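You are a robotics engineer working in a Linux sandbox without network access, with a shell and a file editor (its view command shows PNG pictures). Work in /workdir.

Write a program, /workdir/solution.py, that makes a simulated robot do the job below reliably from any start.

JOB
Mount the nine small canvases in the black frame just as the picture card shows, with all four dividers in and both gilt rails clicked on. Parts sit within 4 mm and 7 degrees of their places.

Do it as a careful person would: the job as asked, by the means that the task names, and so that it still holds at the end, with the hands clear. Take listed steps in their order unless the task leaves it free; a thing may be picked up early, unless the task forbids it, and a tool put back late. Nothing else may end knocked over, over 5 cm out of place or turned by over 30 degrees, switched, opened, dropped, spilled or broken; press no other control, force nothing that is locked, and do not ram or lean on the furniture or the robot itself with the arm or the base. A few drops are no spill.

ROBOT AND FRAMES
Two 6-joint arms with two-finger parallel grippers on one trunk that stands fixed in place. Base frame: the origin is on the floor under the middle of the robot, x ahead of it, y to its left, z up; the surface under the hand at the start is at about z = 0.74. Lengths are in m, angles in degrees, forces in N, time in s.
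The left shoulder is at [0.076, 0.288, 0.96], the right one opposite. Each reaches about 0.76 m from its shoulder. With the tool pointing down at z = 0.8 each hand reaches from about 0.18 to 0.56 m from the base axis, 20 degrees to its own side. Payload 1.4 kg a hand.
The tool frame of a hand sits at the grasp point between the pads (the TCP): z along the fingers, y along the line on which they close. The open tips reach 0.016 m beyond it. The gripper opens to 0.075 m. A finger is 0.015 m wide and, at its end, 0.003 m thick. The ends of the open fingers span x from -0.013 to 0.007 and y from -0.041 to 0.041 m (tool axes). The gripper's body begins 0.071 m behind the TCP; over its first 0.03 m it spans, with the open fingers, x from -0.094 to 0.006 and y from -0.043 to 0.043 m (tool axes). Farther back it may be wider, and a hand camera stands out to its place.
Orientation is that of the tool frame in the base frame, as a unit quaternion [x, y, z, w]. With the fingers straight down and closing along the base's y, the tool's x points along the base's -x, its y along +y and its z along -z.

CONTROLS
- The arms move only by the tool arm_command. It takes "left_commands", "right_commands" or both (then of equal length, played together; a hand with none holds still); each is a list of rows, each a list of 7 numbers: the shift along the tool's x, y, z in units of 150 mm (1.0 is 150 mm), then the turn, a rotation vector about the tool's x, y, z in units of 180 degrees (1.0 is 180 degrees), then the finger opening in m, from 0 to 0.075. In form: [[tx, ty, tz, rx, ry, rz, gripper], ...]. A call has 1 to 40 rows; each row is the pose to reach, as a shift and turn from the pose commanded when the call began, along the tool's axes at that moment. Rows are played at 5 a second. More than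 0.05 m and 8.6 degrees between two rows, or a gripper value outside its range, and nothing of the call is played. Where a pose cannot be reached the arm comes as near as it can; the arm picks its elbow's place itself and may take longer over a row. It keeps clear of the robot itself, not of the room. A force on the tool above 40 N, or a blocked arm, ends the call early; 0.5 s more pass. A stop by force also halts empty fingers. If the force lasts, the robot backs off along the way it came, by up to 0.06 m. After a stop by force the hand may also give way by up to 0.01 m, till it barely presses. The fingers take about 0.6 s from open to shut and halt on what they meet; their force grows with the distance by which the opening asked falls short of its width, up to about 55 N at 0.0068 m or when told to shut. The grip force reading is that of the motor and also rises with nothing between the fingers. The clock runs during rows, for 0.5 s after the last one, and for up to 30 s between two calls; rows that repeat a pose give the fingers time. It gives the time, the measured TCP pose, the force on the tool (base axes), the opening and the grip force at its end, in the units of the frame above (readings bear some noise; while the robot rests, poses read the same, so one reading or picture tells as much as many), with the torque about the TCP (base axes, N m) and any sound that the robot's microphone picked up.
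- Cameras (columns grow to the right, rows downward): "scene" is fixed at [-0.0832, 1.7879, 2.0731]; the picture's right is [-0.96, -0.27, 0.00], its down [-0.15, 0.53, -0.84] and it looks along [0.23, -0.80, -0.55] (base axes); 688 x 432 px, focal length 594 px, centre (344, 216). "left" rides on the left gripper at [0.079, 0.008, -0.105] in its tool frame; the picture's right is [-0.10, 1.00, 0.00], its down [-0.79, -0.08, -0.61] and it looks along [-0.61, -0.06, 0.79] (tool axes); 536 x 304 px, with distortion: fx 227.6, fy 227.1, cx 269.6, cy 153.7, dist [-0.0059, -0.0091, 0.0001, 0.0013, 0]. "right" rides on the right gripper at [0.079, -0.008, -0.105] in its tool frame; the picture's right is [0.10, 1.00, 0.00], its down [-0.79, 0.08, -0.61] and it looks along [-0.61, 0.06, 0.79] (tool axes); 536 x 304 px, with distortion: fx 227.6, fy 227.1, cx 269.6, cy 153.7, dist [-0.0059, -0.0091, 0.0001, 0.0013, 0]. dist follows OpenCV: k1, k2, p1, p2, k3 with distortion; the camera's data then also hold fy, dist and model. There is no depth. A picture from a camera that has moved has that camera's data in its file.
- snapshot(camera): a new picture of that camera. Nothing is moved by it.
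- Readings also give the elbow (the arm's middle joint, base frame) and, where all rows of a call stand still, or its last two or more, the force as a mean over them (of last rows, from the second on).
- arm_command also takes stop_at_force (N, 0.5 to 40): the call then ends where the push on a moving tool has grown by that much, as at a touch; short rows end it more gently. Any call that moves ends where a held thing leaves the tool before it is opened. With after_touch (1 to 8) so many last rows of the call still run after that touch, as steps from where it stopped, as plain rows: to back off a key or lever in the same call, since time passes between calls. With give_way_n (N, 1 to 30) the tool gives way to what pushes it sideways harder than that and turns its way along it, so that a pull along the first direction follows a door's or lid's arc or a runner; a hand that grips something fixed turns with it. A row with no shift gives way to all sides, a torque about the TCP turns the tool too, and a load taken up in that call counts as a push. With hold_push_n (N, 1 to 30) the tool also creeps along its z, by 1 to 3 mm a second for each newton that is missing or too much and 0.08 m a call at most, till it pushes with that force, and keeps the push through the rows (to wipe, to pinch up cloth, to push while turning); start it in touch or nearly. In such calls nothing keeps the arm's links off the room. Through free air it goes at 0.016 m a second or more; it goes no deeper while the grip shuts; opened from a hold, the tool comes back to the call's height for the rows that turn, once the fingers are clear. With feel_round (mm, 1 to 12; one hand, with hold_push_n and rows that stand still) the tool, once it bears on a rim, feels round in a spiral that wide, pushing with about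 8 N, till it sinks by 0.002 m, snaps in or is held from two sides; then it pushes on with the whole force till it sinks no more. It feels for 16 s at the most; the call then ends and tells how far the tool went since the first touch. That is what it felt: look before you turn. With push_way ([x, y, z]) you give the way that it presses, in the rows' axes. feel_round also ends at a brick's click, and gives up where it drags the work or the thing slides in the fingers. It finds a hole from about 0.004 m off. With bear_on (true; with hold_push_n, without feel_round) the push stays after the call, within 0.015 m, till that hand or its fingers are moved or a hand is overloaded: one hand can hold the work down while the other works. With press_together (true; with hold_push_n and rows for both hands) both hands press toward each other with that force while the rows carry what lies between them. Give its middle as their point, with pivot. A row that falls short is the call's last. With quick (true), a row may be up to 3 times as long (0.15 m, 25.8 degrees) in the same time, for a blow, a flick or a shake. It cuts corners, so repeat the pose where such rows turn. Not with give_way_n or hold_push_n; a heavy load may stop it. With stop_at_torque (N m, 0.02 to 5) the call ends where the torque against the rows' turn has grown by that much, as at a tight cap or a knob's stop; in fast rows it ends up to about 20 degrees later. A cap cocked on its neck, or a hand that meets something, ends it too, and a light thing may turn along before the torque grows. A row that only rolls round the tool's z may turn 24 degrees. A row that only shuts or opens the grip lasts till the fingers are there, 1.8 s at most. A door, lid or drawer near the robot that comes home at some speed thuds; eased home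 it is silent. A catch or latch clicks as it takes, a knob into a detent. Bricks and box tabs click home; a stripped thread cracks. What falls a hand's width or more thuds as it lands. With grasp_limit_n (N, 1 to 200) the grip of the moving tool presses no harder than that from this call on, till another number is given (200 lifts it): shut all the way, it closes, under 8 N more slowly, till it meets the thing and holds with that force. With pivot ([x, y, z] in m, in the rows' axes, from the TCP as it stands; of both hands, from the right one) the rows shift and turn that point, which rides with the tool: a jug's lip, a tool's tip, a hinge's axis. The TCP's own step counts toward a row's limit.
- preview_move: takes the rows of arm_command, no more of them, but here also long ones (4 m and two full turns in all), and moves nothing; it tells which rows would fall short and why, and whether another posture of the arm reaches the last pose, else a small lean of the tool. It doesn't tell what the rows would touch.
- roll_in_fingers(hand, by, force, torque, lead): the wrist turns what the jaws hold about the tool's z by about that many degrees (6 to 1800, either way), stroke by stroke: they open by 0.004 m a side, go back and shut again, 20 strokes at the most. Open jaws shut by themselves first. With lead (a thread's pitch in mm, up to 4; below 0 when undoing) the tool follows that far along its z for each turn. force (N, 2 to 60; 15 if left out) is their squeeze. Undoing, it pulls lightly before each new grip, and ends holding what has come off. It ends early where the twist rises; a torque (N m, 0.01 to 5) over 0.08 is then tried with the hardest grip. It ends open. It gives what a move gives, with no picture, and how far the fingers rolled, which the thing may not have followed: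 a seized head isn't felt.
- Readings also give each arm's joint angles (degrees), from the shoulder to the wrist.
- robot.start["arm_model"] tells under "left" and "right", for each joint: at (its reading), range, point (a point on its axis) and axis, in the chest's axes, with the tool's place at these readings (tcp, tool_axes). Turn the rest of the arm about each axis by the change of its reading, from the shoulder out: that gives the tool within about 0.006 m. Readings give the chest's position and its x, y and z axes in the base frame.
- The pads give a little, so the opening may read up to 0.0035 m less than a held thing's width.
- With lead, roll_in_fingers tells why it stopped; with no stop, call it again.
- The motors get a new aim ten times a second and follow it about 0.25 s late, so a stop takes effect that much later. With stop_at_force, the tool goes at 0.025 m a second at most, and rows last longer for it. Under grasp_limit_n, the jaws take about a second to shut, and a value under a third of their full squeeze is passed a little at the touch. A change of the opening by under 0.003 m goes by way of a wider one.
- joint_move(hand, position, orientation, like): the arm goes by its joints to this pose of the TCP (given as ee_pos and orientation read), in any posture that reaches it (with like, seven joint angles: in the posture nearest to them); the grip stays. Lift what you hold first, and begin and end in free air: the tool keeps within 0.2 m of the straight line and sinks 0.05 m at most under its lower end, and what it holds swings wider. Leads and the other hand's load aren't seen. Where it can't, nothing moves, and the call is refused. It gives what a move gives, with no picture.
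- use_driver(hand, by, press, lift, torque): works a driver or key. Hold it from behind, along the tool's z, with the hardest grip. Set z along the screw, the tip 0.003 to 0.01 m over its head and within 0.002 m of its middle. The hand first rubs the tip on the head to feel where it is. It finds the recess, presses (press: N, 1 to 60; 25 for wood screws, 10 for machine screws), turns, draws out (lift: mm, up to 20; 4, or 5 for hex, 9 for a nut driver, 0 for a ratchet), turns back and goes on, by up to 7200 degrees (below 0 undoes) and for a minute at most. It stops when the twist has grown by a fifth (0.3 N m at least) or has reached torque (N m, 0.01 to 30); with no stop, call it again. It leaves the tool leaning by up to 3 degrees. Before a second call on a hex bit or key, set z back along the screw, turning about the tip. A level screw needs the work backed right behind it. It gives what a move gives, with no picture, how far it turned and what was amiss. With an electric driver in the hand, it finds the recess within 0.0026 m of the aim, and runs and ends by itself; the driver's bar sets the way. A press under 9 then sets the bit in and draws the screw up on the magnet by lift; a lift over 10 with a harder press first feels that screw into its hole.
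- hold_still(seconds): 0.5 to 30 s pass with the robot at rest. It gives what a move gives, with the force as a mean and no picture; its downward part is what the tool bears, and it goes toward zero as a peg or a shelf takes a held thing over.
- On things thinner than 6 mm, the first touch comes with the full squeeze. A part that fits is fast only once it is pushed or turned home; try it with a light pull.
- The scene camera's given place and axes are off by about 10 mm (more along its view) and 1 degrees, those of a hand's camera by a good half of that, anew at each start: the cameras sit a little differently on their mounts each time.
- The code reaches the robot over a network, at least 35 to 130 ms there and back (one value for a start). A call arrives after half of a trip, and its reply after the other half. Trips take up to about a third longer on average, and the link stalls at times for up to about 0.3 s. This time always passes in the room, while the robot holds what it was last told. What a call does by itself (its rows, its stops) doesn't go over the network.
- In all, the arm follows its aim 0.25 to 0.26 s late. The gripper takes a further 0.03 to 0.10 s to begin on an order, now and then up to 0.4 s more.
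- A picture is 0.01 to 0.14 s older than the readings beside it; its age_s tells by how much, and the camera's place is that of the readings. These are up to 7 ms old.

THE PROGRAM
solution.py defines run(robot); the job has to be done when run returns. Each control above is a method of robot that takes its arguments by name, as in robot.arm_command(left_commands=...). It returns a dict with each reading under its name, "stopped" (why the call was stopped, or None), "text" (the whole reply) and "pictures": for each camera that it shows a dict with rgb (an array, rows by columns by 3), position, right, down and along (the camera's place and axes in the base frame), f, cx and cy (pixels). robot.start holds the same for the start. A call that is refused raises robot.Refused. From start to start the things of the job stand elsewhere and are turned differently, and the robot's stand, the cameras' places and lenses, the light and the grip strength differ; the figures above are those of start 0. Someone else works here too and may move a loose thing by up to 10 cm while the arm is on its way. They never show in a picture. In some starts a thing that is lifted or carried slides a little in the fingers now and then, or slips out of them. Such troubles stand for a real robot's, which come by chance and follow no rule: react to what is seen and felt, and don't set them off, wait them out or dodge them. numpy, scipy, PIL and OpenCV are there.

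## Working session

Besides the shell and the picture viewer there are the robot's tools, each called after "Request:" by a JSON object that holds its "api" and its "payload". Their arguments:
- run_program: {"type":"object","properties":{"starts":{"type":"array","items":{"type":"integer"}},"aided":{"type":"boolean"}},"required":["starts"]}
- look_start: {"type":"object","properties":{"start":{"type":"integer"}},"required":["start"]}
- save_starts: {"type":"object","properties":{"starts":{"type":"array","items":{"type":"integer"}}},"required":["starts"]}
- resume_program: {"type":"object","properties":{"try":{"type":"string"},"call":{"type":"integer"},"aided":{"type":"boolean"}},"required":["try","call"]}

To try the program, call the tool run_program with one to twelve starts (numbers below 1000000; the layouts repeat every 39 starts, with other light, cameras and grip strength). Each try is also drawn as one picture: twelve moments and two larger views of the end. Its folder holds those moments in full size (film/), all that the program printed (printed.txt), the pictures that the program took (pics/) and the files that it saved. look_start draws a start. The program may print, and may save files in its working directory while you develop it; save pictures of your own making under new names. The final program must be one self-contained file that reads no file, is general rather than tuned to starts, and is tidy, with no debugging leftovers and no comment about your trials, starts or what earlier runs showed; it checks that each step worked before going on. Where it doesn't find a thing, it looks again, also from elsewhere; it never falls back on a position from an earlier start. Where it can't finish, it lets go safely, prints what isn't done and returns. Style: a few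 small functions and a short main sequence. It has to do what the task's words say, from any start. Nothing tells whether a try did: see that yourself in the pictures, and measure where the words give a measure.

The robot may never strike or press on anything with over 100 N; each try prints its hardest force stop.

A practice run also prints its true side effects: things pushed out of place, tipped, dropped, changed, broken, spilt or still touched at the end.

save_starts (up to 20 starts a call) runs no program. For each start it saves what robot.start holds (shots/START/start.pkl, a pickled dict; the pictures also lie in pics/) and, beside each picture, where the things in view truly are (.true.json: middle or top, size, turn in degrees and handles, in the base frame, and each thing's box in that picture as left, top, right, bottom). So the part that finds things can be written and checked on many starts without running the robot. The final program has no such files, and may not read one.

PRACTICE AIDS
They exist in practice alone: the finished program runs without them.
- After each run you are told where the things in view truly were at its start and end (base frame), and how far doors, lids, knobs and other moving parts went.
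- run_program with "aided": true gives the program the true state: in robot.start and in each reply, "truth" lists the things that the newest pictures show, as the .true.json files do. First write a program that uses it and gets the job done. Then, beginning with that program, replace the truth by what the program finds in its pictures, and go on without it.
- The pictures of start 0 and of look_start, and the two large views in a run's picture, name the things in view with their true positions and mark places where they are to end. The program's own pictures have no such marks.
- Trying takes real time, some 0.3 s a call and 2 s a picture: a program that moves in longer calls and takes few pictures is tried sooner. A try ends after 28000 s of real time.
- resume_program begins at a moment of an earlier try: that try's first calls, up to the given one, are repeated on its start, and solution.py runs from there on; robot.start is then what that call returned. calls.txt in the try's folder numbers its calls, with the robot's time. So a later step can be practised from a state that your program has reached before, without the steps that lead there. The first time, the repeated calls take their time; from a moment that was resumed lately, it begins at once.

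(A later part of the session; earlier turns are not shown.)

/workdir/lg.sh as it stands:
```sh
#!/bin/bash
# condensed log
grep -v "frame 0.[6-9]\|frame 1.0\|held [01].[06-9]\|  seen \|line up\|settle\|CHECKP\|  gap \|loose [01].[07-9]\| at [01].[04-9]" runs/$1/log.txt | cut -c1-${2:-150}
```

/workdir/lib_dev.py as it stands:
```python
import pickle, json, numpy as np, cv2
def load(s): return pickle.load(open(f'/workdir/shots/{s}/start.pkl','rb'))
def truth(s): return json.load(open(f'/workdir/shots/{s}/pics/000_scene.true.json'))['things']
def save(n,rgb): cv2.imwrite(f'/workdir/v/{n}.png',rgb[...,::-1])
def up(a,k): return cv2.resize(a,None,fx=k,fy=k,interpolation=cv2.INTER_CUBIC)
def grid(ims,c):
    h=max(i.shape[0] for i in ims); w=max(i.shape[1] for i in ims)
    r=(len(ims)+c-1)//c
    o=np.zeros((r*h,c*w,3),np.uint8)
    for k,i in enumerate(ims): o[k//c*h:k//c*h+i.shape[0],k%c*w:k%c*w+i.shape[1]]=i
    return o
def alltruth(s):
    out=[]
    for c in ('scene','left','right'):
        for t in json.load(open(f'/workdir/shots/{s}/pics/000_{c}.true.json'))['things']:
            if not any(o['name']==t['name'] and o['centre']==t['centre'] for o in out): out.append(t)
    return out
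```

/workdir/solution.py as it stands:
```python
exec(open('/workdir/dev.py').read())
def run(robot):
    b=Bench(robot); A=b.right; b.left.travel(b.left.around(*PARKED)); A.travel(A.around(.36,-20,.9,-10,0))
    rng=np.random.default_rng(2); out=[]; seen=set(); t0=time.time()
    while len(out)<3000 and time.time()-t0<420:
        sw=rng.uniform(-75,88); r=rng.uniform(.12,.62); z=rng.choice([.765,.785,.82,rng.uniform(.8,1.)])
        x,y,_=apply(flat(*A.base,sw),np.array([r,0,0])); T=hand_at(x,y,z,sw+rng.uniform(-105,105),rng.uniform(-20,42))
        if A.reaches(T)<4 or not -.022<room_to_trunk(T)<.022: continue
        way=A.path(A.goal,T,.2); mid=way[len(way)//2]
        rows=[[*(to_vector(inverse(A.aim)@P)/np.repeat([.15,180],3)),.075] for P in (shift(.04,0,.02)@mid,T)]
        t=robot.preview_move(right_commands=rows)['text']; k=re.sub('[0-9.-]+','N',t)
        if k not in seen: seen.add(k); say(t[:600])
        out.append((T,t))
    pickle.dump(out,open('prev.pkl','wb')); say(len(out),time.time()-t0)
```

```bash
cd /workdir && cat src/60_job.py
```

```text
# ---------------------------------------------------------------- handling the parts

# A stroke is a list of (rows, across, height over the rim, roll, pitch, push, stir, sweep) in mm,
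# degrees and N. A divider dips one lower edge into its slots and is led against their walls.
DIVIDER_STROKE = ((0, -2, 5, 10, 0, 0, 3, 0), (6, -2, -1, 10, 1.5, 0.5, 3, 0), (7, -2, -2, 10, 2.2, 1, 2, 5),
                  (7, -1, -2, 10, 2.6, 1, 2, 5), (12, 6, -3, 10, 3.5, 1.5, 2, 4), (9, 3, -6, 2, 4.2, 2.5, 3, 3),
                  (6, 0, -10, 0, 4.5, 3, 3, 0), (3, 0, -10, 0, 4.5, 2, 0, 0))
CANVAS_STROKE = ((0, 0, 4, 0, 0, 0, 3, 0), (9, 0, -3, 0, 0, 0, 4, 0), (9, 0, -10, 0, 0, 1.5, 5, 0),
                 (3, 0, -10, 0, 0, 1, 0, 0))
RAIL_STROKE = ((0, 0, 4, 0, 0, 0, 3, 0), (9, 0, -2, 0, 0.7, 0, 4, 0), (12, 0, -7, 0, 1.5, 1.5, 5, 0),
               (9, 0, -7, 0, 2, 8, 4, 0), (3, 0, -7, 0, 2, 8, 0, 0), (3, 0, -7, 0, 2, 1, 0, 0))
STROKES = {SHORT: (0.01, DIVIDER_STROKE), LONG: (0.005, DIVIDER_STROKE), RAIL: (0.007, RAIL_STROKE)}


class Hold:
    """A part in a hand. Its axes are turned so that x points the way that the hand faces."""

    def __init__(self, arm, part, grip):
        self.arm, self.part, self.shape = arm, part, part.shape
        self.facing = turn(0, 0, 90 * round(yaw_of(grip) / 90))
        self.in_hand = inverse(grip)

    @property
    def pose(self):
        return self.arm.hand @ self.in_hand

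    @property
    def gripped(self):
        return abs(self.arm.gap - width(self.shape) + 0.001) < 0.0035

    def hand_for(self, T):
        return T @ inverse(self.in_hand)

    def spread(self, along, across, up, roll, pitch, yaw):
        crosswise = abs(self.facing[0, 0]) < 0.5
        return (across, along, up, pitch, roll, yaw) if crosswise else (along, across, up, roll, pitch, yaw)

    def see(self, view, others):
        """Corrects how the part lies in the fingers from a picture."""
        if not self.gripped:
            raise Trouble(f'the {self.shape.name} is not in the fingers')
        spread = self.spread(0.002, 0.001, 0.0003, 0.3, 0.3, 1) if self.shape in BARS else self.spread(0.002, 0.001, 0.001, 0.5, 2, 1)
        seen, quality = view.fit(self.shape, self.pose, spread, others, (8, 5, 3, 2, 2))
        say('    held %.2f' % quality, mm(inverse(self.pose @ self.facing) @ seen @ self.facing), truth_of(view, self.shape, seen @ self.facing), 'n', view.n)  # DEV
        if quality > 0.4:
            self.in_hand = inverse(view.hand) @ seen
        self.arm.load = apply(self.in_hand, outline(self.shape))

    def level(self):
        """Takes the part to have turned level between the pads, as it does when pressed down."""
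        about = levelled(self.arm.hand, self.arm.hand[2, 3] - 0.012)
        pitch = to_vector(inverse(about) @ self.pose @ self.facing)[4]
        self.in_hand = inverse(self.arm.hand) @ about @ turn(0, -pitch, 0) @ inverse(about) @ self.pose


def release(bench):
    """Opens the fingers a little and lifts them off the part."""
    hold, bench.hold = bench.hold, None
    arm, hold.arm.load = hold.arm, np.zeros((0, 3))
    if hold.part.pose is not None:
        hold.part.pose = hold.pose
    arm.fingers(max(width(hold.shape), arm.gap) + 0.006)
    say('    opened', bench.sounds[-2:]) if hold.shape is RAIL else 0  # DEV
    arm.move(LIFT @ arm.goal)


def see_loose(bench, view, part):
    """Corrects a loose part's pose from close by; a part that is not there becomes a missing one."""
    shape, trusted, part.just_found = part.shape, part.just_found, False
    if shape in BARS:
        seen, quality = fit_bar(view, shape, part.pose, 0.004 if part.askew else 0.015, bench.scene(part))
    else:
        seen, quality = view.fit(shape, part.pose, (0.01, 0.01, 0.005, 0.5, 0.5, 4), bench.scene(part), (20, 14, 8, 5, 3, 2))
        motifs = motif_turns(view, shape, seen) + [0.25, 0, 0, 0]
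        seen, quality = seen @ turn(0, 0, 90 * motifs.argmax()), min(quality, 0.15 + motifs.max())
    say('    loose %.2f' % quality, mm(inverse(part.pose) @ seen), 'ends %.2f' % view.slide(part.shape, seen, 0.003, 0.0015, bench.scene(part))[1] if part.shape in BARS else motifs, truth_of(view, part.shape, seen), 'n', view.n)  # DEV
    kind = divider_kind(view, seen) if shape in DIVIDERS and quality > 0.5 and not part.askew else shape
    others = [other for other in bench.loose(part) if other.shape is kind and kind is not shape]
    if others:
        say('  WRONG KIND')  # DEV
        bench.forget(part, part.pose)
        others[0].pose, others[0].askew = seen, False
    elif quality > 0.5:
        part.pose = seen
    elif not trusted:
        bench.forget(part, part.pose)
    return part.pose is not None


def close_in(bench, hold, grip):
    """Lowers the open fingers round a part by sight; gives how the part then lies off its aim."""
    arm, part = hold.arm, hold.part
    for _ in range(2):
        arm.settle(levelled(part.pose, part.pose[2, 3]) @ grip, 0.0015)
        view = arm.look()
        seen, quality = view.fit(part.shape, part.pose, (0.003, 0.003, 0.002, 0.3, 0.3, 2), bench.scene(part), (6, 4, 2, 2))
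        part.pose = seen if quality > 0.4 else part.pose
        miss = to_vector(inverse(hold.pose @ hold.facing) @ part.pose @ hold.facing)
        say('    at %.2f' % quality, mm(from_vector(miss)), truth_of(view, part.shape, part.pose), 'n', view.n)  # DEV
        if np.abs(miss[:3]).max() < 0.003:
            break
    return miss


def pick(bench, arm, part, grip):
    """Takes a part and lifts it; tells whether it lay where it was thought."""
    TAG[0] = 'pick ' + part.shape.name  # DEV
    shape, planned = part.shape, part.pose
    deeper = min(0.004 + 0.004 * part.misses, 0.014) if part.askew else 0.0015 * (part.misses > 0)
    grip = shift(0, 0, -deeper) @ grip
    openings = width(shape) + np.array([0.018, 0.012, 0.007])
    depths = [intrusion((planned @ grip)[None], hand_points(o), bench.obstacles(part))[0] for o in openings]
    opening = openings[np.argmin(np.maximum(depths, -0.003))]
    bench.use(arm).opening = OPEN if shape in DIVIDERS else opening
    arm.travel(LIFT @ planned @ grip)
    if (not see_loose(bench, arm.look(), part) or distance(part.pose, planned) > 0.015
            or np.abs(part.pose - planned)[:2, :2].max() > 0.15):
        return False
    if shape in DIVIDERS:
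        arm.fingers(opening)
    hold = Hold(arm, part, grip)
    if part.askew:
        arm.settle(shift(0, 0, 0.016 + deeper) @ levelled(part.pose, part.pose[2, 3]) @ grip, 0.0015)
        arm.move(levelled(part.pose, part.pose[2, 3]) @ grip, 0.004)
        miss = to_vector(inverse(hold.pose @ hold.facing) @ part.pose @ hold.facing)
    else:
        miss = close_in(bench, hold, grip)
        if miss[2] < -0.005:
            raise Trouble(f'the fingers do not get round the {shape.name}')
    hold.in_hand = inverse(grip) @ hold.facing @ from_vector(miss * [1, 0, 1, 0, 1, 0]) @ inverse(hold.facing)
    bench.hold = hold
    arm.fingers(0)
    say('    gap %.1f' % (arm.gap * 1000))  # DEV
    if not hold.gripped:
        part.misses += 1
        raise Trouble(f'the fingers missed the {shape.name}')
    arm.move(LIFT @ arm.goal)
    hold.see(arm.look(), bench.scene(part))
    return True


def line_up(bench, place, tolerance):
    """Brings the held part to a pose in the frame by sight; tells whether the frame was there."""
    hold, arm = bench.hold, bench.hold.arm
    for attempt in range(4):
        view = arm.look()
        if not bench.see_frame(view, [(hold.shape, hold.pose)]):
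            return False
        hold.see(view, [(bench.body, bench.frame)])
        miss = to_vector(inverse(bench.frame @ place) @ hold.pose)
        say('   line up', attempt, mm(from_vector(miss)))  # DEV
        if np.hypot(*miss[:2]) < tolerance and abs(miss[2]) < 0.002 and abs(np.radians(miss[5])) * hold.shape.half[1] < tolerance:
            break
        arm.settle(hold.hand_for(bench.frame @ place), 0.6 * tolerance)
    return True


def best_spot(bench):
    """The free spot on the bench that the held part is most easily set down on."""
    hold = bench.hold
    spots = np.array([T for T in bench.free_spots(hold.part) if T[2, 3] < BENCH + 0.008])
    return spots[np.argmin(effort(hold.arm, hold.hand_for(spots)) + 5 * np.linalg.norm(spots[:, :3, 3] - hold.pose[:3, 3], axis=1))]


def set_down(bench, spot):
    """Sets the held part down on the bench or the frame's rim."""
    hold, arm = bench.hold, bench.hold.arm
    TAG[0] = 'set down ' + hold.shape.name  # DEV
    arm.travel(hold.hand_for(LIFT @ spot))
    if spot[2, 3] > BENCH + 0.008:
        place = inverse(bench.frame) @ spot
        if not line_up(bench, shift(0, 0, 0.008) @ place, 0.002):
            bench.find_frame_again(arm)
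            return set_down(bench, best_spot(bench))
        spot = bench.frame @ place
    else:
        arm.settle(hold.hand_for(shift(0, 0, 0.008) @ spot), 0.003)
    down = hold.hand_for(spot)
    arm.play(stirred(arm.path(arm.goal, shift(*2 * arm.pressed(down)) @ down, 0.002), [0.003] * 20) + [shift(*arm.pressed(down)) @ down] * 2)
    say('   set down', mm(inverse(spot) @ hold.pose))  # DEV
    too_high = hold.pose[2, 3] > spot[2, 3] + 0.008
    release(bench)
    hold.part.pose, hold.part.askew, hold.part.misses = levelled(hold.part.pose, spot[2, 3]), False, 0
    if too_high:
        bench.fixed.append((levelled(spot, BENCH), np.array([0.01, 0.01]), 0.005))
        bench.forget(hold.part, spot)


def clicked(bench):
    return bench.sounds[-1:] == ['snap']


def insert(bench, place):
    """Lines the held part up with its place and works it in; tells whether it went down."""
    hold, arm = bench.hold, bench.hold.arm
    TAG[0] = 'insert ' + hold.shape.name  # DEV
    rim, keys = STROKES.get(hold.shape, (0.01, CANVAS_STROKE))
    rows = np.concatenate([np.linspace(a[1:], b[1:], b[0] + 1)[:-1] for a, b in zip(keys, keys[1:])])
    wall = np.sign(apply(inverse(bench.frame @ place @ hold.facing), arm.base)[1])
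    pivot = shift((inverse(hold.in_hand @ hold.facing))[0, 3], wall * hold.shape.half[0], 0.005 * (hold.shape is LONG))
    way = [place @ hold.facing @ shift(sweep / 1000 * np.sin(k * 0.9), wall * across / 1000, max(rim + height / 1000, 0))
           @ pivot @ turn(-wall * roll, pitch, 0) @ inverse(pivot) @ inverse(hold.facing)
           for k, (across, height, roll, pitch, _, _, sweep) in enumerate(rows)]
    arm.travel(hold.hand_for(LIFT @ bench.frame @ place))
    bench.sounds.clear()
    for attempt in range(2 if keys is DIVIDER_STROKE else 3):
        if attempt:
            arm.move(hold.hand_for(shift(0, 0, 0.006) @ bench.frame @ way[0]))
        if not line_up(bench, way[0], 0.0007):
            arm.move(LIFT @ arm.goal)
            bench.find_frame_again(arm)
            return False
        give = arm.pressed(arm.hand)
        hands = [shift(*push * give) @ hold.hand_for(bench.frame @ T) for T, push in zip(way, rows[:, 4])]
        arm.play(stirred(hands, rows[:, 5] / 1000 * (1 + attempt / 2)))
        hold.level()
        view = arm.look()
        bench.see_frame(view, [(hold.shape, hold.pose)])
        miss = to_vector(inverse(bench.frame @ place @ hold.facing) @ hold.pose @ hold.facing)
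        say('   stroke', attempt, mm(from_vector(miss)), bench.sounds, truth_in_frame(view, hold.shape, place), 'n', view.n)  # DEV
        if miss[2] < 0.45 * rim or (hold.shape is RAIL and 'snap' in bench.sounds):
            return True
    arm.move(LIFT @ arm.goal)
    return False


def press_home(bench, arm, place, grip):
    """Presses on a rail with the shut fingers until it clicks."""
    TAG[0] = 'press'  # DEV
    for push in (8, 14):
        if clicked(bench):
            return
        arm.fingers(0)
        bench.see_frame(arm.look(), [(RAIL, bench.frame @ place)])
        top = shift(0, 0, 0.008) @ bench.frame @ place @ grip
        arm.settle(shift(0, 0, 0.008) @ top, 0.002)
        forces = np.r_[np.linspace(0, push, 12), [push] * 4, np.linspace(push, 0, 4)]
        arm.play(stirred([shift(*force * arm.pressed(top)) @ top for force in forces], [0.002] * 20))
        say('   pressed', push, bench.sounds, mm(inverse(top) @ arm.hand))  # DEV
        arm.move(LIFT @ top)


def side_views(bench, place, points):
    """Two pictures of a place in the frame from either side, each with the frame's pose in it."""
    views = []
    for side in (1, -1):
        across = (bench.frame @ place)[:3, 0] * side
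        view = bench.look_at(apply(bench.frame @ place, points), lambda eyes: 4 * np.abs(unit(eyes) @ across - 0.5))
        if not bench.see_frame(view):
            bench.find_frame_again(*bench.busy)
            view = bench.look_at(apply(bench.frame @ place, points), lambda eyes: 4 * np.abs(unit(eyes) @ across - 0.5))
            bench.see_frame(view)
        views.append((view, bench.frame))
    return views


def sits(bench, shape, place, views):
    """Whether a part sits in its place. An end that lies too high shows off to either side."""
    ends = np.array([(0, y, shape.height) for y in (-shape.half[1], shape.half[1])])
    offsets, slopes, qualities, motifs = [], [], [], []
    for view, frame in views:
        seat = frame @ place
        seen, quality = view.fit(shape, seat, (0.004, 0.003, 0.0001, 0.05, 0.05, 3), [(bench.body, frame)], (8, 5, 3, 2))
        points = apply(inverse(seat) @ seen, ends)
        rays = apply(inverse(seat), view.camera[:3, 3]) - points
        motifs.append(motif_turns(view, shape, seen) if shape in CANVASES else np.eye(4)[0])
        offsets, slopes, qualities = offsets + [points - ends], slopes + [rays / rays[:, 2:]], qualities + [quality]
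    apart, parallax = (slopes[0] - slopes[1])[:, 0], (offsets[1] - offsets[0])[:, 0]
    heights = parallax * apart / (apart ** 2 + 0.05)
    off = np.mean(offsets, 0) + np.mean(slopes, 0) * heights[:, None]
    say('   sits', shape.name, np.ravel(qualities), np.max(motifs, 0), 'apart %.2f' % apart.mean(), 'off', np.ravel(off * 1000).round(1), truth_in_frame(view, shape, place), 'n', view.n)  # DEV
    motifs = np.max(motifs, 0)
    return (min(qualities) > 0.35 and motifs[0] > max(0.15, *motifs[1:]) and heights.max() < 0.003
            and np.abs(off[:, 0]).max() < 0.0033 and abs(off[:, 1].mean()) < 0.0038)


def confirm(bench, part, place):
    """Looks whether a part sits in its place, and notes it as mounted or as lying askew."""
    TAG[0] = 'check ' + part.shape.name  # DEV
    good = sits(bench, part.shape, place, side_views(bench, place, outline(part.shape, 0.015)))
    if good or (part.shape is RAIL and clicked(bench)):
        bench.set_place(part, place)
    else:
        part.pose, part.askew, part.failures = bench.frame @ shift(0, 0, 0.002) @ place, True, part.failures + 1


def fetch(bench, part):
    """Draws a canvas that is too far to grasp nearer, with the shut fingers on its top."""
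    TAG[0] = 'fetch ' + part.shape.name  # DEV
    arm = min(bench.arms, key=lambda arm: np.linalg.norm(part.pose[:3, 3] - arm.base))
    if not see_loose(bench, bench.look_at(apply(part.pose, outline(part.shape, 0.03))), part):
        return
    bench.use(arm).opening = 0
    out = (part.pose[:3, 3] - arm.base) * [1, 1, 0]
    bearing, length = np.degrees(np.arctan2(out[1], out[0])), np.clip(np.linalg.norm(out) - 0.53, 0.06, 0.1)
    top = part.pose[:3, 3] + (0, 0, part.shape.height) - 0.006 * unit(out)
    choices = np.array(list(itertools.product(range(-30, 31, 15), range(20, 71, 5), (90, -90))))
    hands = np.array([tip_at(top, hand_at(0, 0, 0, bearing + yaw, lean) @ turn(0, 0, roll)) for yaw, lean, roll in choices])
    depth = intrusion(hands, hand_points(0)[-12:], bench.obstacles(part) + [(flat(0, 0, BENCH, 0), 9, 0.02)])
    cost = (np.maximum(12 - np.minimum(arm.reaches(hands), arm.reaches(LIFT @ hands)), 0) + 100 * (depth > 0)
            + 500 * np.maximum(0.01 - arm.rooms(hands)[1], 0) + np.abs(choices) @ (0.05, 0.02, 0))
    hand = hands[cost.argmin()]
    say('   fetch', mm(part.pose), cost.min(), choices[cost.argmin()], arm.reaches(hand), arm.rooms(hand))  # DEV
    arm.travel(LIFT @ hand)
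    arm.settle(shift(0, 0, 0.008) @ hand, 0.003)
    start, end = (shift(*2 * arm.pressed(T)) @ T for T in (hand, shift(*-length * unit(out)) @ hand))
    arm.play(arm.path(arm.goal, start, 0.006) + [start] * 2 + arm.path(start, end, 0.006) + [end] * 2)
    arm.move(LIFT @ shift(*-length * unit(out)) @ hand)
    bench.forget(part, shift(*-length * unit(out)) @ part.pose)


def open_places(bench, part):
    """The places in the frame that are open for a part."""
    taken = [other.place for other in bench.parts if other.place is not None and other.shape is part.shape]
    return [place @ turn(0, 0, yaw) for place in bench.places[part.shape] for yaw in ((0, 180) if part.shape in BARS else (0,))
            if all(distance(place, other) > 0.01 for other in taken)]


def plan(bench, part, targets, spots):
    frame = [(bench.frame, FRAME.half, FRAME.height)] if part.pose[2, 3] < BENCH + 0.004 else []
    return plan_hop(bench.arms, part.shape, part.pose, targets, spots, bench.obstacles(part) + frame, part.failures)


def advance(bench, part, clear_of=()):
    """Moves a part once: into its place, or to where it lies flat, can be taken better or is clear
    of the frame's way."""
    checkpoint(bench, part)  # DEV
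    bench.current, part.moves = part, part.moves + 1
    if part.moves > 24:
        raise Lost(f'a {part.shape.name} does not go into its place')
    spots, places, aside = bench.free_spots(part, clear_of), open_places(bench, part), part.askew or len(clear_of)
    cost, arm, grip, target, final = plan(bench, part, *(spots, []) if aside else ([bench.frame @ T for T in places], spots))
    say('%.0f' % max(a.reply['time_s'] for a in bench.arms), 'PLAN', part.shape.name, '%.1f' % cost, arm.name, 'side %.0f lean %.0f' % (yaw_of(grip), 180 - tilt_of(grip)), mm(part.pose)[[0, 1, 2, 5]].round(), mm(target)[[0, 1, 2, 5]].round(), final and not aside, 'askew' * bool(part.askew))  # DEV
    place = min(places, key=lambda T: np.abs(bench.frame @ T - target).sum())
    if cost > 16 and part.shape in CANVASES and part.pose[0, 3] > 0.46 and not aside:
        fetch(bench, part)
    elif cost == np.inf:
        raise Lost(f'no way is found to move a {part.shape.name}')
    elif not pick(bench, arm, part, grip):
        return
    elif aside or not final:
        set_down(bench, target)
    elif not insert(bench, place):
        part.failures += 1
        set_down(bench, best_spot(bench))
    else:
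        release(bench)
        if part.shape is RAIL:
            press_home(bench, arm, place, grip)
        confirm(bench, part, place)


def let_go(bench):
    """After trouble: sets down what is still held and lifts the empty hand. A part that was in
    the fingers has to be looked for."""
    hold = bench.hold
    if hold and hold.gripped:
        with contextlib.suppress(Trouble):
            hold.arm.move(hold.arm.within(LIFT @ hold.arm.goal))
            set_down(bench, best_spot(bench))
    if bench.hold:
        bench.forget(hold.part, hold.pose)
        with contextlib.suppress(Trouble):
            release(bench)
    for arm in bench.busy:
        with contextlib.suppress(Trouble):
            arm.move(arm.within(shift(0, 0, max(BENCH + 0.1 - arm.hand[2, 3], 0)) @ arm.hand))


def way_for_frame(bench):
    """The way that the frame is best slid along, or None, and the parts that lie in that way."""
    frame, ideal = bench.frame, max(0.38, bench.edge + 0.11)

    def awkward(T):
        return ((T[0, 3] - ideal) / (0.025 if T[0, 3] < ideal else 0.04)) ** 2 + abs(T[1, 3] + 0.01) / 0.1

    options = [(awkward(frame) - 1, None, [])]
    for x, y in itertools.product(ideal + np.array([-0.02, -0.01, 0, 0.02, 0.05]), np.arange(-0.06, 0.061, 0.02)):
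        way = np.array([shift(share * (x - frame[0, 3]), share * y, 0) @ frame for share in np.linspace(0.3, 1, 5)])
        blocking = [part for part in bench.loose() if part.pose[2, 3] < BENCH + 0.007
                    and intrusion(way, outline(FRAME), [(part.pose, part.shape.half, part.shape.height)]).max() > -0.008]
        if intrusion(way, outline(FRAME), bench.fixed).max() < -0.008:
            options.append((awkward(way[-1]) + 0.7 * len(blocking), way, blocking))
    return min(options, key=lambda option: option[0])[1:]


def slide_frame(bench, target):
    """Grips the frame's rim and slides the frame to a target."""
    TAG[0] = 'draw frame'  # DEV
    cost, arm, grip, _, _ = plan_hop(bench.arms, FRAME, bench.frame, [target], [], bench.obstacles(), bench.slides - 1)
    say('   slide %.1f' % cost, arm.name, mm(grip))  # DEV
    if cost == np.inf:
        return
    bench.use(arm).opening, planned = width(FRAME) + 0.014, bench.frame
    arm.travel(LIFT @ planned @ grip)
    if bench.see_frame(arm.look()) and distance(bench.frame, planned) < 0.02:
        arm.settle(levelled(bench.frame, bench.frame[2, 3]) @ grip, 0.002)
        arm.fingers(0)
        in_hand = inverse(arm.hand) @ bench.frame
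        try:
            arm.play([shift(*share * (target - planned)[:3, 3]) @ arm.goal for share in [*np.linspace(0, 1, 25), 1, 1]])
        finally:
            arm.fingers(width(FRAME) + 0.014)
            bench.frame = levelled(arm.hand @ in_hand, BENCH)
            arm.move(LIFT @ arm.goal)
    if not bench.see_frame(arm.look()):
        bench.find_frame_again(arm)


def next_part(bench):
    """What lies askew first; then grey dividers, white ones, the canvases from near to far, rails."""
    def rank(part):
        return (not part.askew, {SHORT: 0, LONG: 1, RAIL: 3}.get(part.shape, 2), part is not bench.current,
                np.linalg.norm(part.pose[:3, 3] - bench.right.base))
    return min(bench.loose(), key=rank)


def next_step(bench):
    """While the frame holds no canvas it is kept where both arms work well; then a part is moved."""
    part, (way, blocking) = next_part(bench), (None, [])
    if bench.slides < 8 and not part.askew and all(other.place is None for other in bench.parts if other.shape in CANVASES):
        way, blocking = way_for_frame(bench)
    if way is None:
        advance(bench, part)
    elif blocking:
        say('CLEAR', mm(bench.frame), mm(way[-1]), [part.shape.name for part in blocking])  # DEV
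        advance(bench, min(blocking, key=lambda part: part.pose[1, 3]), way)
    else:
        say('DRAW', mm(bench.frame), mm(way[-1]))  # DEV
        bench.current, bench.slides = None, bench.slides + 1
        slide_frame(bench, way[-1])


def inspect(bench):
    """Looks once more at all the canvases and rails; those that do not sit count as loose again."""
    TAG[0] = 'inspect'  # DEV
    views = side_views(bench, pose(), outline(FRAME)[::7])
    for part in bench.parts:
        if part.shape not in DIVIDERS:
            place = part.place
            bench.set_place(part, None)
            if sits(bench, part.shape, place, views):
                bench.set_place(part, place)
            else:
                confirm(bench, part, place)


def prepare(bench):
    for arm in bench.arms:
        bench.calibrate(arm)
    bench.read_card()
    bench.survey()


def assemble(bench):
    for _ in range(200):
        try:
            bench.locate()
            if not bench.loose():
                inspect(bench)
            if not bench.loose():
                return
            next_step(bench)
        except Trouble as trouble:
            print('Trouble:', trouble)
            say('  TROUBLE', trouble)  # DEV
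            if bench.current:
                bench.current.failures += 1
            let_go(bench)


def run(robot):
    bench = Bench(robot)
    try:
        prepare(bench)
        assemble(bench)
    except (Trouble, Lost, robot.Refused) as reason:
        print('Stopped:', reason)
        let_go(bench)
    with contextlib.suppress(Trouble):
        bench.use(None)
    missing = [part.shape.name for part in bench.parts if part.place is None]
    print('Not mounted: ' + ', '.join(missing) if missing else 'All parts are mounted.')
```

```bash
cd /workdir && echo "exec(open('/workdir/dev.py').read())" > solution.py && ./lg.sh 026_start4 170 | grep -B14 -A36 TROUBLE | head -120
```

```text
   stroke 0 [ 1.47  0.02  0.09 -0.57 -0.24  0.42] [] TRUE(-1 -2 z 0..0 yaw 0) n 54
   sits grey divider [0.95 0.95] [1. 0. 0. 0.] apart 1.07 off [ 0.7 -1.1 -0.8 -0.1 -0.2 -0.5] TRUE(0 -2 z 0..0 yaw 0) n 56
243 PLAN grey divider 1.6 left side -90 lean 0 [305. 324. 751. 100.] [422. -24. 746.  86.] True 
    dip 1.32 shown 1.00
    at 0.32 [ 0.23 -0.43  0.4  -0.4  -0.35 -0.04] T(6 -7 3 tilt 0/0) n 58
   stroke 0 [ 1.48 -0.65 -0.87 -1.01 -0.31 -0.01] [] TRUE(-1 -2 z 0..0 yaw 1) n 62
   sits grey divider [0.94 0.97] [1. 0. 0. 0.] apart 1.24 off [-0.2 -0.7 -0.3  0.3 -0.4 -0.2] TRUE(-0 -1 z 0..0 yaw 0) n 64
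300 PLAN white divider 0.0 left side -90 lean 0 [329. 190. 752. 100.] [392.  14. 746.  -5.] True 
    dip 0.03 shown 1.00
   stroke 0 [ 0.29 -0.08  0.59  1.32  0.18 -0.02] [] TRUE(-0 -0 z 0..0 yaw 0) n 71
   sits white divider [0.76 0.71] [1. 0. 0. 0.] apart 1.50 off [-0.9  0.1  0.1 -1.  -0.   0. ] TRUE(-0 -0 z 0..0 yaw 0) n 73
365 PLAN white divider 2.9 left side -90 lean 0 [309. 284. 749. 100.] [458.   8. 745.  -4.] True 
    dip 0.06 shown 1.00
   TEXT left stopped in row 10 (left hand): the held thing left the tool; the commanded pose is now the measured one
  TROUBLE the left arm is stopped: stopped in row 10 (left hand): the held thing left the tool; the commanded pose is now the measured one
    anchor left True [-1.09 -0.37 -2.23 -0.14  0.22 -0.44]
    anchored [-0.41 -0.79 -0.64  0.01  0.31 -0.22]
  found white divider [364.32 210.29 739.88  -0.63  -0.41  72.39] 0.86 
390 PLAN white divider 12.0 left side -90 lean 0 [364. 210. 740.  72.] [458.   8. 745.  -4.] True 
    dip 0.05 shown 1.00
   stroke 0 [ 0.81 -0.56 -2.4   1.27  0.31  0.04] [] TRUE(-1 -1 z 0..7 yaw 0) n 84
   sits white divider [0.76 0.71] [1. 0. 0. 0.] apart 1.53 off [-0.6  0.4  0.1 -0.5  0.1 -0.6] TRUE(0 0 z 0..0 yaw 0) n 86
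448 PLAN barn canvas 2.0 right side 180 lean 0 [ 246. -353.  738. -154.] [420. -55. 745. -94.] True 
    frame 0.45 [0.75 0.62 0.92 0.14 0.26 0.34]
   stroke 0 [ 1.76  0.02 -1.25 -0.45  0.05  0.06] [] TRUE(-2 -1 z 0..1 yaw 0) n 92
   sits barn canvas [0.91 0.93] [ 0.93 -0.47 -0.66 -0.55] apart 1.75 off [-0.7 -0.9 -0.3 -0.7 -0.9 -0.2] TRUE(-2 -2 z 0..0 yaw 0) n 94
498 PLAN cloud canvas 4.7 right side 90 lean 13 [ 249. -202.  738.  -71.] [ 296. -220.  740.  -94.] False 
   set down [ 0.77  1.69 -0.62  0.3  -0.05 -0.13]
525 PLAN cloud canvas 2.1 right side 180 lean 20 [ 298. -221.  740.  -94.] [491.  24. 746. -94.] True 
    held 0.56 [ 0.75  0.16 -0.27 -0.13 -0.43  0.31] T(-7 -1 2 tilt 0/1) n 100
   stroke 0 [ 1.1  -0.23 -1.17 -0.7   0.44 -0.08] [] TRUE(1 0 z 0..0 yaw 0) n 105
   sits cloud canvas [0.95 0.97] [ 0.91  0.17 -0.08  0.31] apart 1.43 off [ 0.6 -1.8  0.3  0.7 -1.9  0.3] TRUE(2 -2 z 0..0 yaw 0) n 107
607 PLAN moon canvas 2.2 right side -0 lean 0 [ 369. -329.  738.   39.] [ 268. -140.  740.   26.] False 
   set down [ 1.64 -1.77 -0.08 -0.2  -0.47 -0.02]
637 PLAN moon canvas 0.2 left side -0 lean 0 [ 270. -141.  740.   26.] [495.  90. 746. -94.] True 
    loose 0.62 [-13.42 -15.52   1.19   0.16   0.54  -0.87] [ 1.06 -0.36 -0.71 -0.6 ] T(12 11 -1 tilt 0/1) n 111
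652 PLAN moon canvas 0.3 left side -0 lean 0 [ 265. -161.  741.   25.] [495.  90. 746. -94.] True 
    frame 0.42 [ 2.44 -0.25  0.14  0.17 -0.48 -0.22]
   stroke 0 [-0.09  0.71 -0.89  0.63 -0.21  0.04] [] TRUE(0 -0 z 0..1 yaw 0) n 118
   sits moon canvas [0.93 0.95] [ 0.9  -0.53 -0.63 -0.57] apart 1.60 off [-1.1 -0.8 -0.1 -0.7 -0.8 -0.1] TRUE(-1 -1 z 0..0 yaw 0) n 120
702 PLAN bird canvas 4.5 right side -90 lean 13 [233. -26. 736. 122.] [ 296. -340.  740.   86.] False 
   set down [-0.55 -0.84  0.45 -0.4  -0.1  -0.03]
741 PLAN bird canvas 0.5 right side 180 lean 10 [ 297. -341.  740.   86.] [484. -59. 744. -94.] True 
    frame 0.41 [-1.11  0.4   1.96  0.11  0.55  0.3 ]
   stroke 0 [ 1.25 -1.25 -1.06 -0.62  0.01  0.15] [] TRUE(-1 1 z 0..0 yaw 0) n 131
   sits bird canvas [0.94 0.94] [ 0.81  0.04 -0.18 -0.21] apart 1.73 off [ 0.2 -1.2 -0.2  0.3 -1.2 -0.1] TRUE(-0 -2 z 0..0 yaw 0) n 133
824 PLAN sun canvas 0.5 right side 180 lean 10 [ 360. -425.  737.  111.] [422.  29. 745. -94.] True 
    held 0.58 [-0.39 -0.57  0.02 -0.11 -0.01  0.49] T(2 1 1 tilt 0/1) n 136
   stroke 0 [ 1.72  0.6  -1.46 -0.62  0.47  0.23] [] TRUE(0 -1 z 0..1 yaw 0) n 141
   sits sun canvas [0.86 0.64] [ 0.88 -0.46 -0.41 -0.06] apart 1.35 off [-0.  -1.9  0.1 -0.1 -1.8 -0. ] TRUE(0 -2 z 0..0 yaw 0) n 143
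905 PLAN field canvas 0.0 right side 90 lean 0 [ 358. -157.  737.   32.] [353. -33. 746. -93.] True 
```

```bash
cd /workdir && cat t34.py; cat t38.py; ./lg.sh 026_start3 170 | grep -n "PLAN\|TROUBLE\|fetch\|found\|DRAW\|CLEAR\|TEXT" | cut -c1-190 | head -120
```

```text
# offline planner sim with the real Bench
exec(open('dev.py').read())
from lib_dev import alltruth,load
import sys
def say(*a): pass
class R:
    def __init__(s,k): s.start=load(k)
def sim(k):
    b=Bench(R(k)); tr=alltruth(k); F=tpose([t for t in tr if 'frame' in t['name']][0]); b.frame=F; b.edge=.295 if k in(3,30) else .185
    card=flat(F[0,3]+.235,F[1,3]+.07,BENCH,-90); b.left.card=b.right.card=card
    b.fixed=[(card @ shift(0.056, 0.018, 0), np.array([0.21, 0.098]), 0.265)]
    b.places.update({shape: [flat(*cell, 0.006, 0)] for shape, cell in zip(CANVASES, CELLS)})
    for t in tr:
        sh={'short divider':SHORT,'long divider':LONG,'gilt rail':RAIL}.get(t['name']) or next((c for c in CANVASES if c.name==t['name']),None)
        p=next((p for p in b.parts if p.shape is sh and p.pose is None),None)
        if p: p.pose=tpose(t)
    ys = np.concatenate([apply(part.pose, outline(part.shape))[:, 1] for part in b.loose()]); b.span = max(ys.min(), -0.5), min(ys.max() + 0.02, 0.5)
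    b.fixed += [(levelled(part.pose, BENCH), np.array([0.024, 0.075]), 0.012) for part in b.loose() if part.shape in (SHORT, LONG)]
    out='%d F %.2f %.2f %.0f '%(k,F[0,3],F[1,3],yaw_of(F)); worst=0; hops=0
    for _ in range(12):
        way,bl=way_for_frame(b)
        if way is None: break
        if bl:
            p=min(bl,key=lambda p:p.pose[1,3]); c,arm,G,spot,_=plan(b,p,b.free_spots(p,way),[]); p.pose=spot; out+='clr%.0f '%c
        else:
            c=plan_hop(b.arms, FRAME, b.frame, [way[-1]], [], b.obstacles())[0]; b.frame=way[-1]; out+='>%.2f,%.2f c%.0f '%(*b.frame[:2,3],c)
    while b.loose():
        p=next_part(b); w=''
        for j in range(6):
            places=open_places(b,p); c,arm,G,T,done=plan(b,p,[b.frame@P for P in places],b.free_spots(p))
            d=(b.right.base-p.pose[:3,3])*[1,1,0]
            if c>16 and p.shape in CANVASES and p.pose[0,3]>.46: p.pose=shift(*unit(d)*np.clip(np.linalg.norm(d)-.53,.06,.1))@p.pose; w+='f'; continue
            if not np.isfinite(c): w+='!!'+str(mm(p.pose)[:2]); break
            w+=arm.name[0].upper()+'%d'%round(180-tilt_of(G))+('*' if c>14 else ''); p.pose=T; hops+=1
            if done: worst=max(worst,effort(arm,T@G)); break
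        b.set_place(p,min(places,key=lambda P:np.abs(b.frame@P-T).sum())); out+=w+' '
    print(out,hops,'%.1f'%worst,flush=True)
for k in map(int,sys.argv[1:]): sim(k)
exec(open('/workdir/dev.py').read())
from scipy.optimize import minimize
D=pickle.load(open('runs/027_start5/prev.pkl','rb'))+pickle.load(open('runs/028_start3/prev.pkl','rb')); base=np.array([.06,-.3,.96])
T=np.array([d[0] for d in D])
bad=np.array(['row 2: the arm would meet' in d[1] for d in D]); ok=np.array([d[1].startswith('every') for d in D])
T,bad=T[bad|ok],bad[bad|ok]; old=room_to_trunk(T); print(len(T),bad.sum())
def hist(r):
    for a in np.arange(-.02,.025,.005): m=(r>=a)&(r<a+.005); print('%.0f:%d/%d'%(a*1000,bad[m].sum(),m.sum()),end=' ')
    print('rest',bad[r>=.025].sum())
hist(old)
def model(p,T):
    box=p[:4]; P=p[4:].reshape(-1,4); pts=np.r_[P[:,:3],P[:,:3]*[1,-1,1]]; rad=np.r_[P[:,3],P[:,3]]
    x,y,z=np.moveaxis(carried(T,pts),-1,0)
    d=np.stack([x-box[0],np.abs(y)-box[1],np.abs(z-box[2])-box[3]])
    return (np.linalg.norm(np.maximum(d,0),axis=0)+np.minimum(d.max(0),0)-rad).min(-1)
def res(p,s):
    r=model(p,T); m=np.where(bad,r,-r)/s
    return np.r_[np.sqrt(np.log1p(np.logaddexp(0,m))+1e-9),(p-p0)*8]
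best=None
for seed in range(4):
    rng=np.random.default_rng(seed)
    p0=np.r_[.15,.42,.865,.07, .095,.005,-.105,.02, -.07,.02,-.08,.03, -.044,.01,-.2,.035, -.044,.01,-.14,.035, 0,.03,0,.01]
    p=p0+rng.normal(0,.01,len(p0))*(seed>0)
    for s in (.008,.003,.0015): r=least_squares(res,p,args=(s,),max_nfev=60,x_scale=.01); p=r.x
    print(seed,'%.1f'%r.cost,((model(p,T)<0)!=bad).sum(),(p*1000).round()); hist(model(p,T))
    if best is None or r.cost<best[0]: best=r.cost,p
p=best[1]; r=model(p,T); pickle.dump(p,open('trunkfit.pkl','wb'))
for k in np.flatnonzero(bad&(r>.006)): print(joints(base,T[k]).round(),mm(T[k])[:3].round(),'%.3f'%r[k])
4:  found white divider [517.95 117.68 751.73   0.39  -0.33  84.82] 1.15 
5:  found white divider [509.07  31.17 749.85   0.     0.04  85.09] 1.15 
6:  found grey divider [522.02 161.52 751.48   0.28   0.08  84.98] 1.07 
7:  found grey divider [514.16  73.67 751.11   0.12   0.37  84.72] 1.06 
8:  found gilt rail [477.66 223.52 737.47   1.06   0.36  84.  ] 0.99 
9:  found gilt rail [512.82 345.14 733.99   1.24  -0.4   75.78] 0.99 
10:  found cloud canvas [ 451.67 -365.96  737.5     0.35   -0.05  -33.14] 0.98 
11:  found moon canvas [ 549.51 -381.35  735.04   -0.73   -0.15   93.32] 0.97 
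12:  found barn canvas [ 565.01 -304.31  736.19   -0.29    0.04  125.67] 0.94 
13:  found lake canvas [ 610.48 -467.05  733.91   -0.19   -0.28   -0.89] 0.94 
14:  found mountain canvas [ 726.06 -567.72  736.77    0.2    -0.14 -134.57] 0.93 
15:  found sun canvas [ 507.59 -491.69  738.18    0.53   -0.9  -104.81] 0.93 
16:  found tree canvas [ 762.28 -352.09  733.11    0.28    0.09  -66.25] 0.86 
17:  found bird canvas [ 398.46 -519.57  735.21   -0.49    0.46   69.19] 0.84 
18:  found field canvas [ 807.21 -453.7   738.05    0.15   -0.66  -34.54] 0.60 
19:DRAW [ 541.92 -127.93  740.     -0.     -0.    -90.09] [ 385.   -147.93  740.     -0.     -0.    -90.09]
21:160 PLAN grey divider 0.6 left side -90 lean 8 [514.  74. 751.  85.] [ 388. -115.  746.   89.] True 
25:222 PLAN grey divider 2.1 left side -90 lean 0 [522. 162. 751.  85.] [335. 100. 740.   0.] False 
29:253 PLAN grey divider 0.0 right side 90 lean 0 [333. 100. 740.   0.] [ 395. -191.  748.  -90.] True 
38:318 PLAN grey divider 0.0 right side 90 lean 0 [ 390. -180.  748.  -91.] [ 363. -380.  740.  -31.] False askew
41:346 PLAN grey divider 0.0 right side 90 lean 0 [ 361. -379.  740.  -31.] [ 390. -180.  746.  -91.] True 
43:347 PLAN grey divider 0.0 right side 90 lean 0 [ 369. -365.  739.  -30.] [ 390. -180.  746.  -91.] True 
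47:390 PLAN white divider 2.0 left side -90 lean 8 [509.  31. 750.  85.] [ 358. -150.  747.   -0.] True 
52:482 PLAN white divider 1.5 left side -90 lean 16 [518. 118. 752.  85.] [ 422. -150.  746.    0.] True 
55:  TROUBLE the left arm does not reach there
57:630 PLAN white divider 0.3 right side 90 lean 8 [389.  99. 740. -14.] [ 426. -158.  748.    1.] True 
61:698 PLAN cloud canvas 0.2 right side 90 lean 0 [ 452. -366.  738.  -33.] [ 454. -145.  746.  -90.] True 
64:744 PLAN bird canvas 0.0 right side 180 lean 0 [ 398. -520.  735.   69.] [ 454. -209.  746.  -89.] True 
67:783 PLAN sun canvas 0.3 right side 180 lean 0 [ 508. -492.  738. -105.] [ 387. -144.  746.  -89.] True 
70:829 PLAN moon canvas 1.1 right side 180 lean 10 [ 550. -381.  735.   93.] [452. -77. 746. -89.] True 
73:870 PLAN barn canvas 1.1 right side 180 lean 10 [ 565. -304.  736.  126.] [ 388. -210.  746.  -89.] True 
76:912 PLAN lake canvas 5.2 right side -0 lean 30 [ 610. -467.  734.   -1.] [ 335. -460.  740.  -89.] False 
78:939 PLAN lake canvas 0.0 right side 90 lean 0 [ 333. -459.  740.  -89.] [320. -80. 746. -89.] True 
84:991 PLAN tree canvas inf left side -0 lean 26 [ 762. -352.  733.  -66.] [ 319. -146.  747.  -89.] True 
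86:  found tree canvas [ 761.51 -352.53  739.52    0.04   -1.07  -67.46] 0.60 
87:998 PLAN tree canvas inf left side -0 lean 26 [ 762. -353.  740.  -67.] [ 319. -146.  747.  -89.] True 
91:   fetch [ 761.51 -352.53  739.52    0.04   -1.07  -67.46] 0.9 [ 0 45 90] 17.221940112545795 [0.36 0.07]
92:  found tree canvas [ 765.56 -352.8   733.48    0.23   -0.02  -66.7 ] 0.86 
93:1035 PLAN tree canvas inf left side -0 lean 26 [ 766. -353.  733.  -67.] [ 319. -146.  747.  -89.] True 
95:  found tree canvas [ 764.12 -350.98  742.66   -1.54   -0.18  112.88] 0.60 
96:1041 PLAN tree canvas inf left side -0 lean 26 [ 764. -351.  743.  113.] [ 319. -146.  747.  -89.] True 
100:   fetch [ 764.12 -350.98  742.66   -1.54   -0.18  112.88] 0.9 [ 0 45 90] 14.54904081583041 [0.36 0.07]
101:  found tree canvas [ 765.11 -352.15  733.27    0.16    0.09  -66.92] 0.86 
102:1081 PLAN tree canvas inf left side -0 lean 26 [ 765. -352.  733.  -67.] [ 319. -146.  747.  -89.] True 
104:  found tree canvas [ 765.37 -352.45  737.3     0.01   -0.94  -67.11] 0.92 
105:1089 PLAN tree canvas inf left side -0 lean 26 [ 765. -352.  737.  -67.] [ 319. -146.  747.  -89.] True 
107:   fetch [ 765.37 -352.45  737.3     0.01   -0.94  -67.11] 0.9 [ 0 45 90] 12.573195046599402 [0.36 0.06]
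108:  TROUBLE the right arm does not reach there
109:1095 PLAN tree canvas inf left side -0 lean 26 [ 765. -352.  737.  -67.] [ 319. -146.  747.  -89.] True 
111:  found tree canvas [ 762.91 -351.42  740.07   -1.13   -0.05  112.82] 0.60 
112:1101 PLAN tree canvas inf left side -0 lean 26 [ 763. -351.  740.  113.] [ 319. -146.  747.  -89.] True 
116:   fetch [ 762.91 -351.42  740.07   -1.13   -0.05  112.82] 0.9 [ 0 45 90] 15.809146681327867 [0.36 0.07]
117:  found tree canvas [ 767.12 -352.47  733.85    0.3     0.03  -66.76] 0.86 
118:1131 PLAN tree canvas inf left side -0 lean 26 [ 767. -352.  734.  -67.] [ 319. -146.  747.  -89.] True 
122:  found tree canvas [ 765.18 -351.86  733.53    0.26    0.17  -66.52] 0.86 
123:1149 PLAN tree canvas inf left side -0 lean 26 [ 765. -352.  734.  -67.] [ 319. -146.  747.  -89.] True 
125:  found tree canvas [ 766.45 -351.85  733.38    0.07    0.21  -66.9 ] 0.87 
126:1166 PLAN tree canvas inf left side -0 lean 26 [ 766. -352.  733.  -67.] [ 319. -146.  747.  -89.] True 
130:  found tree canvas [ 765.95 -352.53  733.94    0.25    0.05  -66.85] 0.86 
131:1183 PLAN tree canvas inf left side -0 lean 26 [ 766. -353.  734.  -67.] [ 319. -146.  747.  -89.] True 
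135:  found tree canvas [ 768.11 -352.54  733.55    0.29    0.    -67.21] 0.86 
136:1201 PLAN tree canvas inf left side -0 lean 26 [ 768. -353.  734.  -67.] [ 319. -146.  747.  -89.] True 
138:  found tree canvas [ 766.04 -352.61  733.77    0.08    0.2   -67.02] 0.86 
139:1218 PLAN tree canvas inf left side -0 lean 26 [ 766. -353.  734.  -67.] [ 319. -146.  747.  -89.] True 
141:  found tree canvas [ 765.4  -351.2   733.92    0.07    0.26  -66.88] 0.86 
142:1235 PLAN tree canvas inf left side -0 lean 26 [ 765. -351.  734.  -67.] [ 319. -146.  747.  -89.] True 
144:  found tree canvas [ 758.5  -351.18  732.31   -0.38   -0.22  -66.86] 0.92 
145:1241 PLAN tree canvas inf left side -0 lean 26 [ 758. -351.  732.  -67.] [ 319. -146.  747.  -89.] True 
149:   fetch [ 758.5  -351.18  732.31   -0.38   -0.22  -66.86] 0.9 [ 0 45 90] 20.03475490907077 [0.36 0.07]
150:  found tree canvas [ 751.97 -350.72  734.4     0.31    0.03  -68.09] 0.87 
151:1281 PLAN tree canvas inf left side -0 lean 26 [ 752. -351.  734.  -68.] [ 319. -146.  747.  -89.] True 
153:  found tree canvas [ 751.52 -351.78  739.42    0.05   -1.16  -68.16] 0.60 
154:1286 PLAN tree canvas inf left side -0 lean 26 [ 752. -352.  739.  -68.] [ 319. -146.  747.  -89.] True 
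156:   fetch [ 751.52 -351.78  739.42    0.05   -1.16  -68.16] 0.9 [ 0 45 90] 23.86027139935507 [0.35 0.08]
159:  found tree canvas [ 754.21 -350.97  734.46    0.46   -0.08  -67.8 ] 0.88 
160:1320 PLAN tree canvas inf left side -0 lean 26 [ 754. -351.  734.  -68.] [ 319. -146.  747.  -89.] True 
162:  found tree canvas [ 752.62 -352.    739.79    0.14   -1.14  -68.23] 0.60 
163:1326 PLAN tree canvas inf left side -0 lean 26 [ 753. -352.  740.  -68.] [ 319. -146.  747.  -89.] True 
167:   fetch [ 752.62 -352.    739.79    0.14   -1.14  -68.23] 0.9 [ 0 45 90] 23.854233733644847 [0.35 0.08]
168:  found tree canvas [ 757.51 -353.24  734.22    0.08   -0.06  -68.53] 0.87 
169:1365 PLAN tree canvas inf left side -0 lean 26 [ 758. -353.  734.  -69.] [ 319. -146.  747.  -89.] True 
173:  found tree canvas [ 751.73 -350.22  735.38   -0.22    0.55  -68.82] 0.86 
174:1383 PLAN tree canvas inf left side -0 lean 26 [ 752. -350.  735.  -69.] [ 319. -146.  747.  -89.] True 
176:  found tree canvas [ 755.85 -351.88  733.54    0.06    0.14  -68.42] 0.87 
177:1400 PLAN tree canvas inf left side -0 lean 26 [ 756. -352.  734.  -68.] [ 319. -146.  747.  -89.] True 
179:  found tree canvas [ 756.41 -352.55  733.06    0.03    0.09  -68.58] 0.87 
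180:1416 PLAN tree canvas inf left side -0 lean 26 [ 756. -353.  733.  -69.] [ 319. -146.  747.  -89.] True 
184:  found tree canvas [ 754.46 -352.7   739.98    0.11   -1.16  -68.11] 0.60 
```

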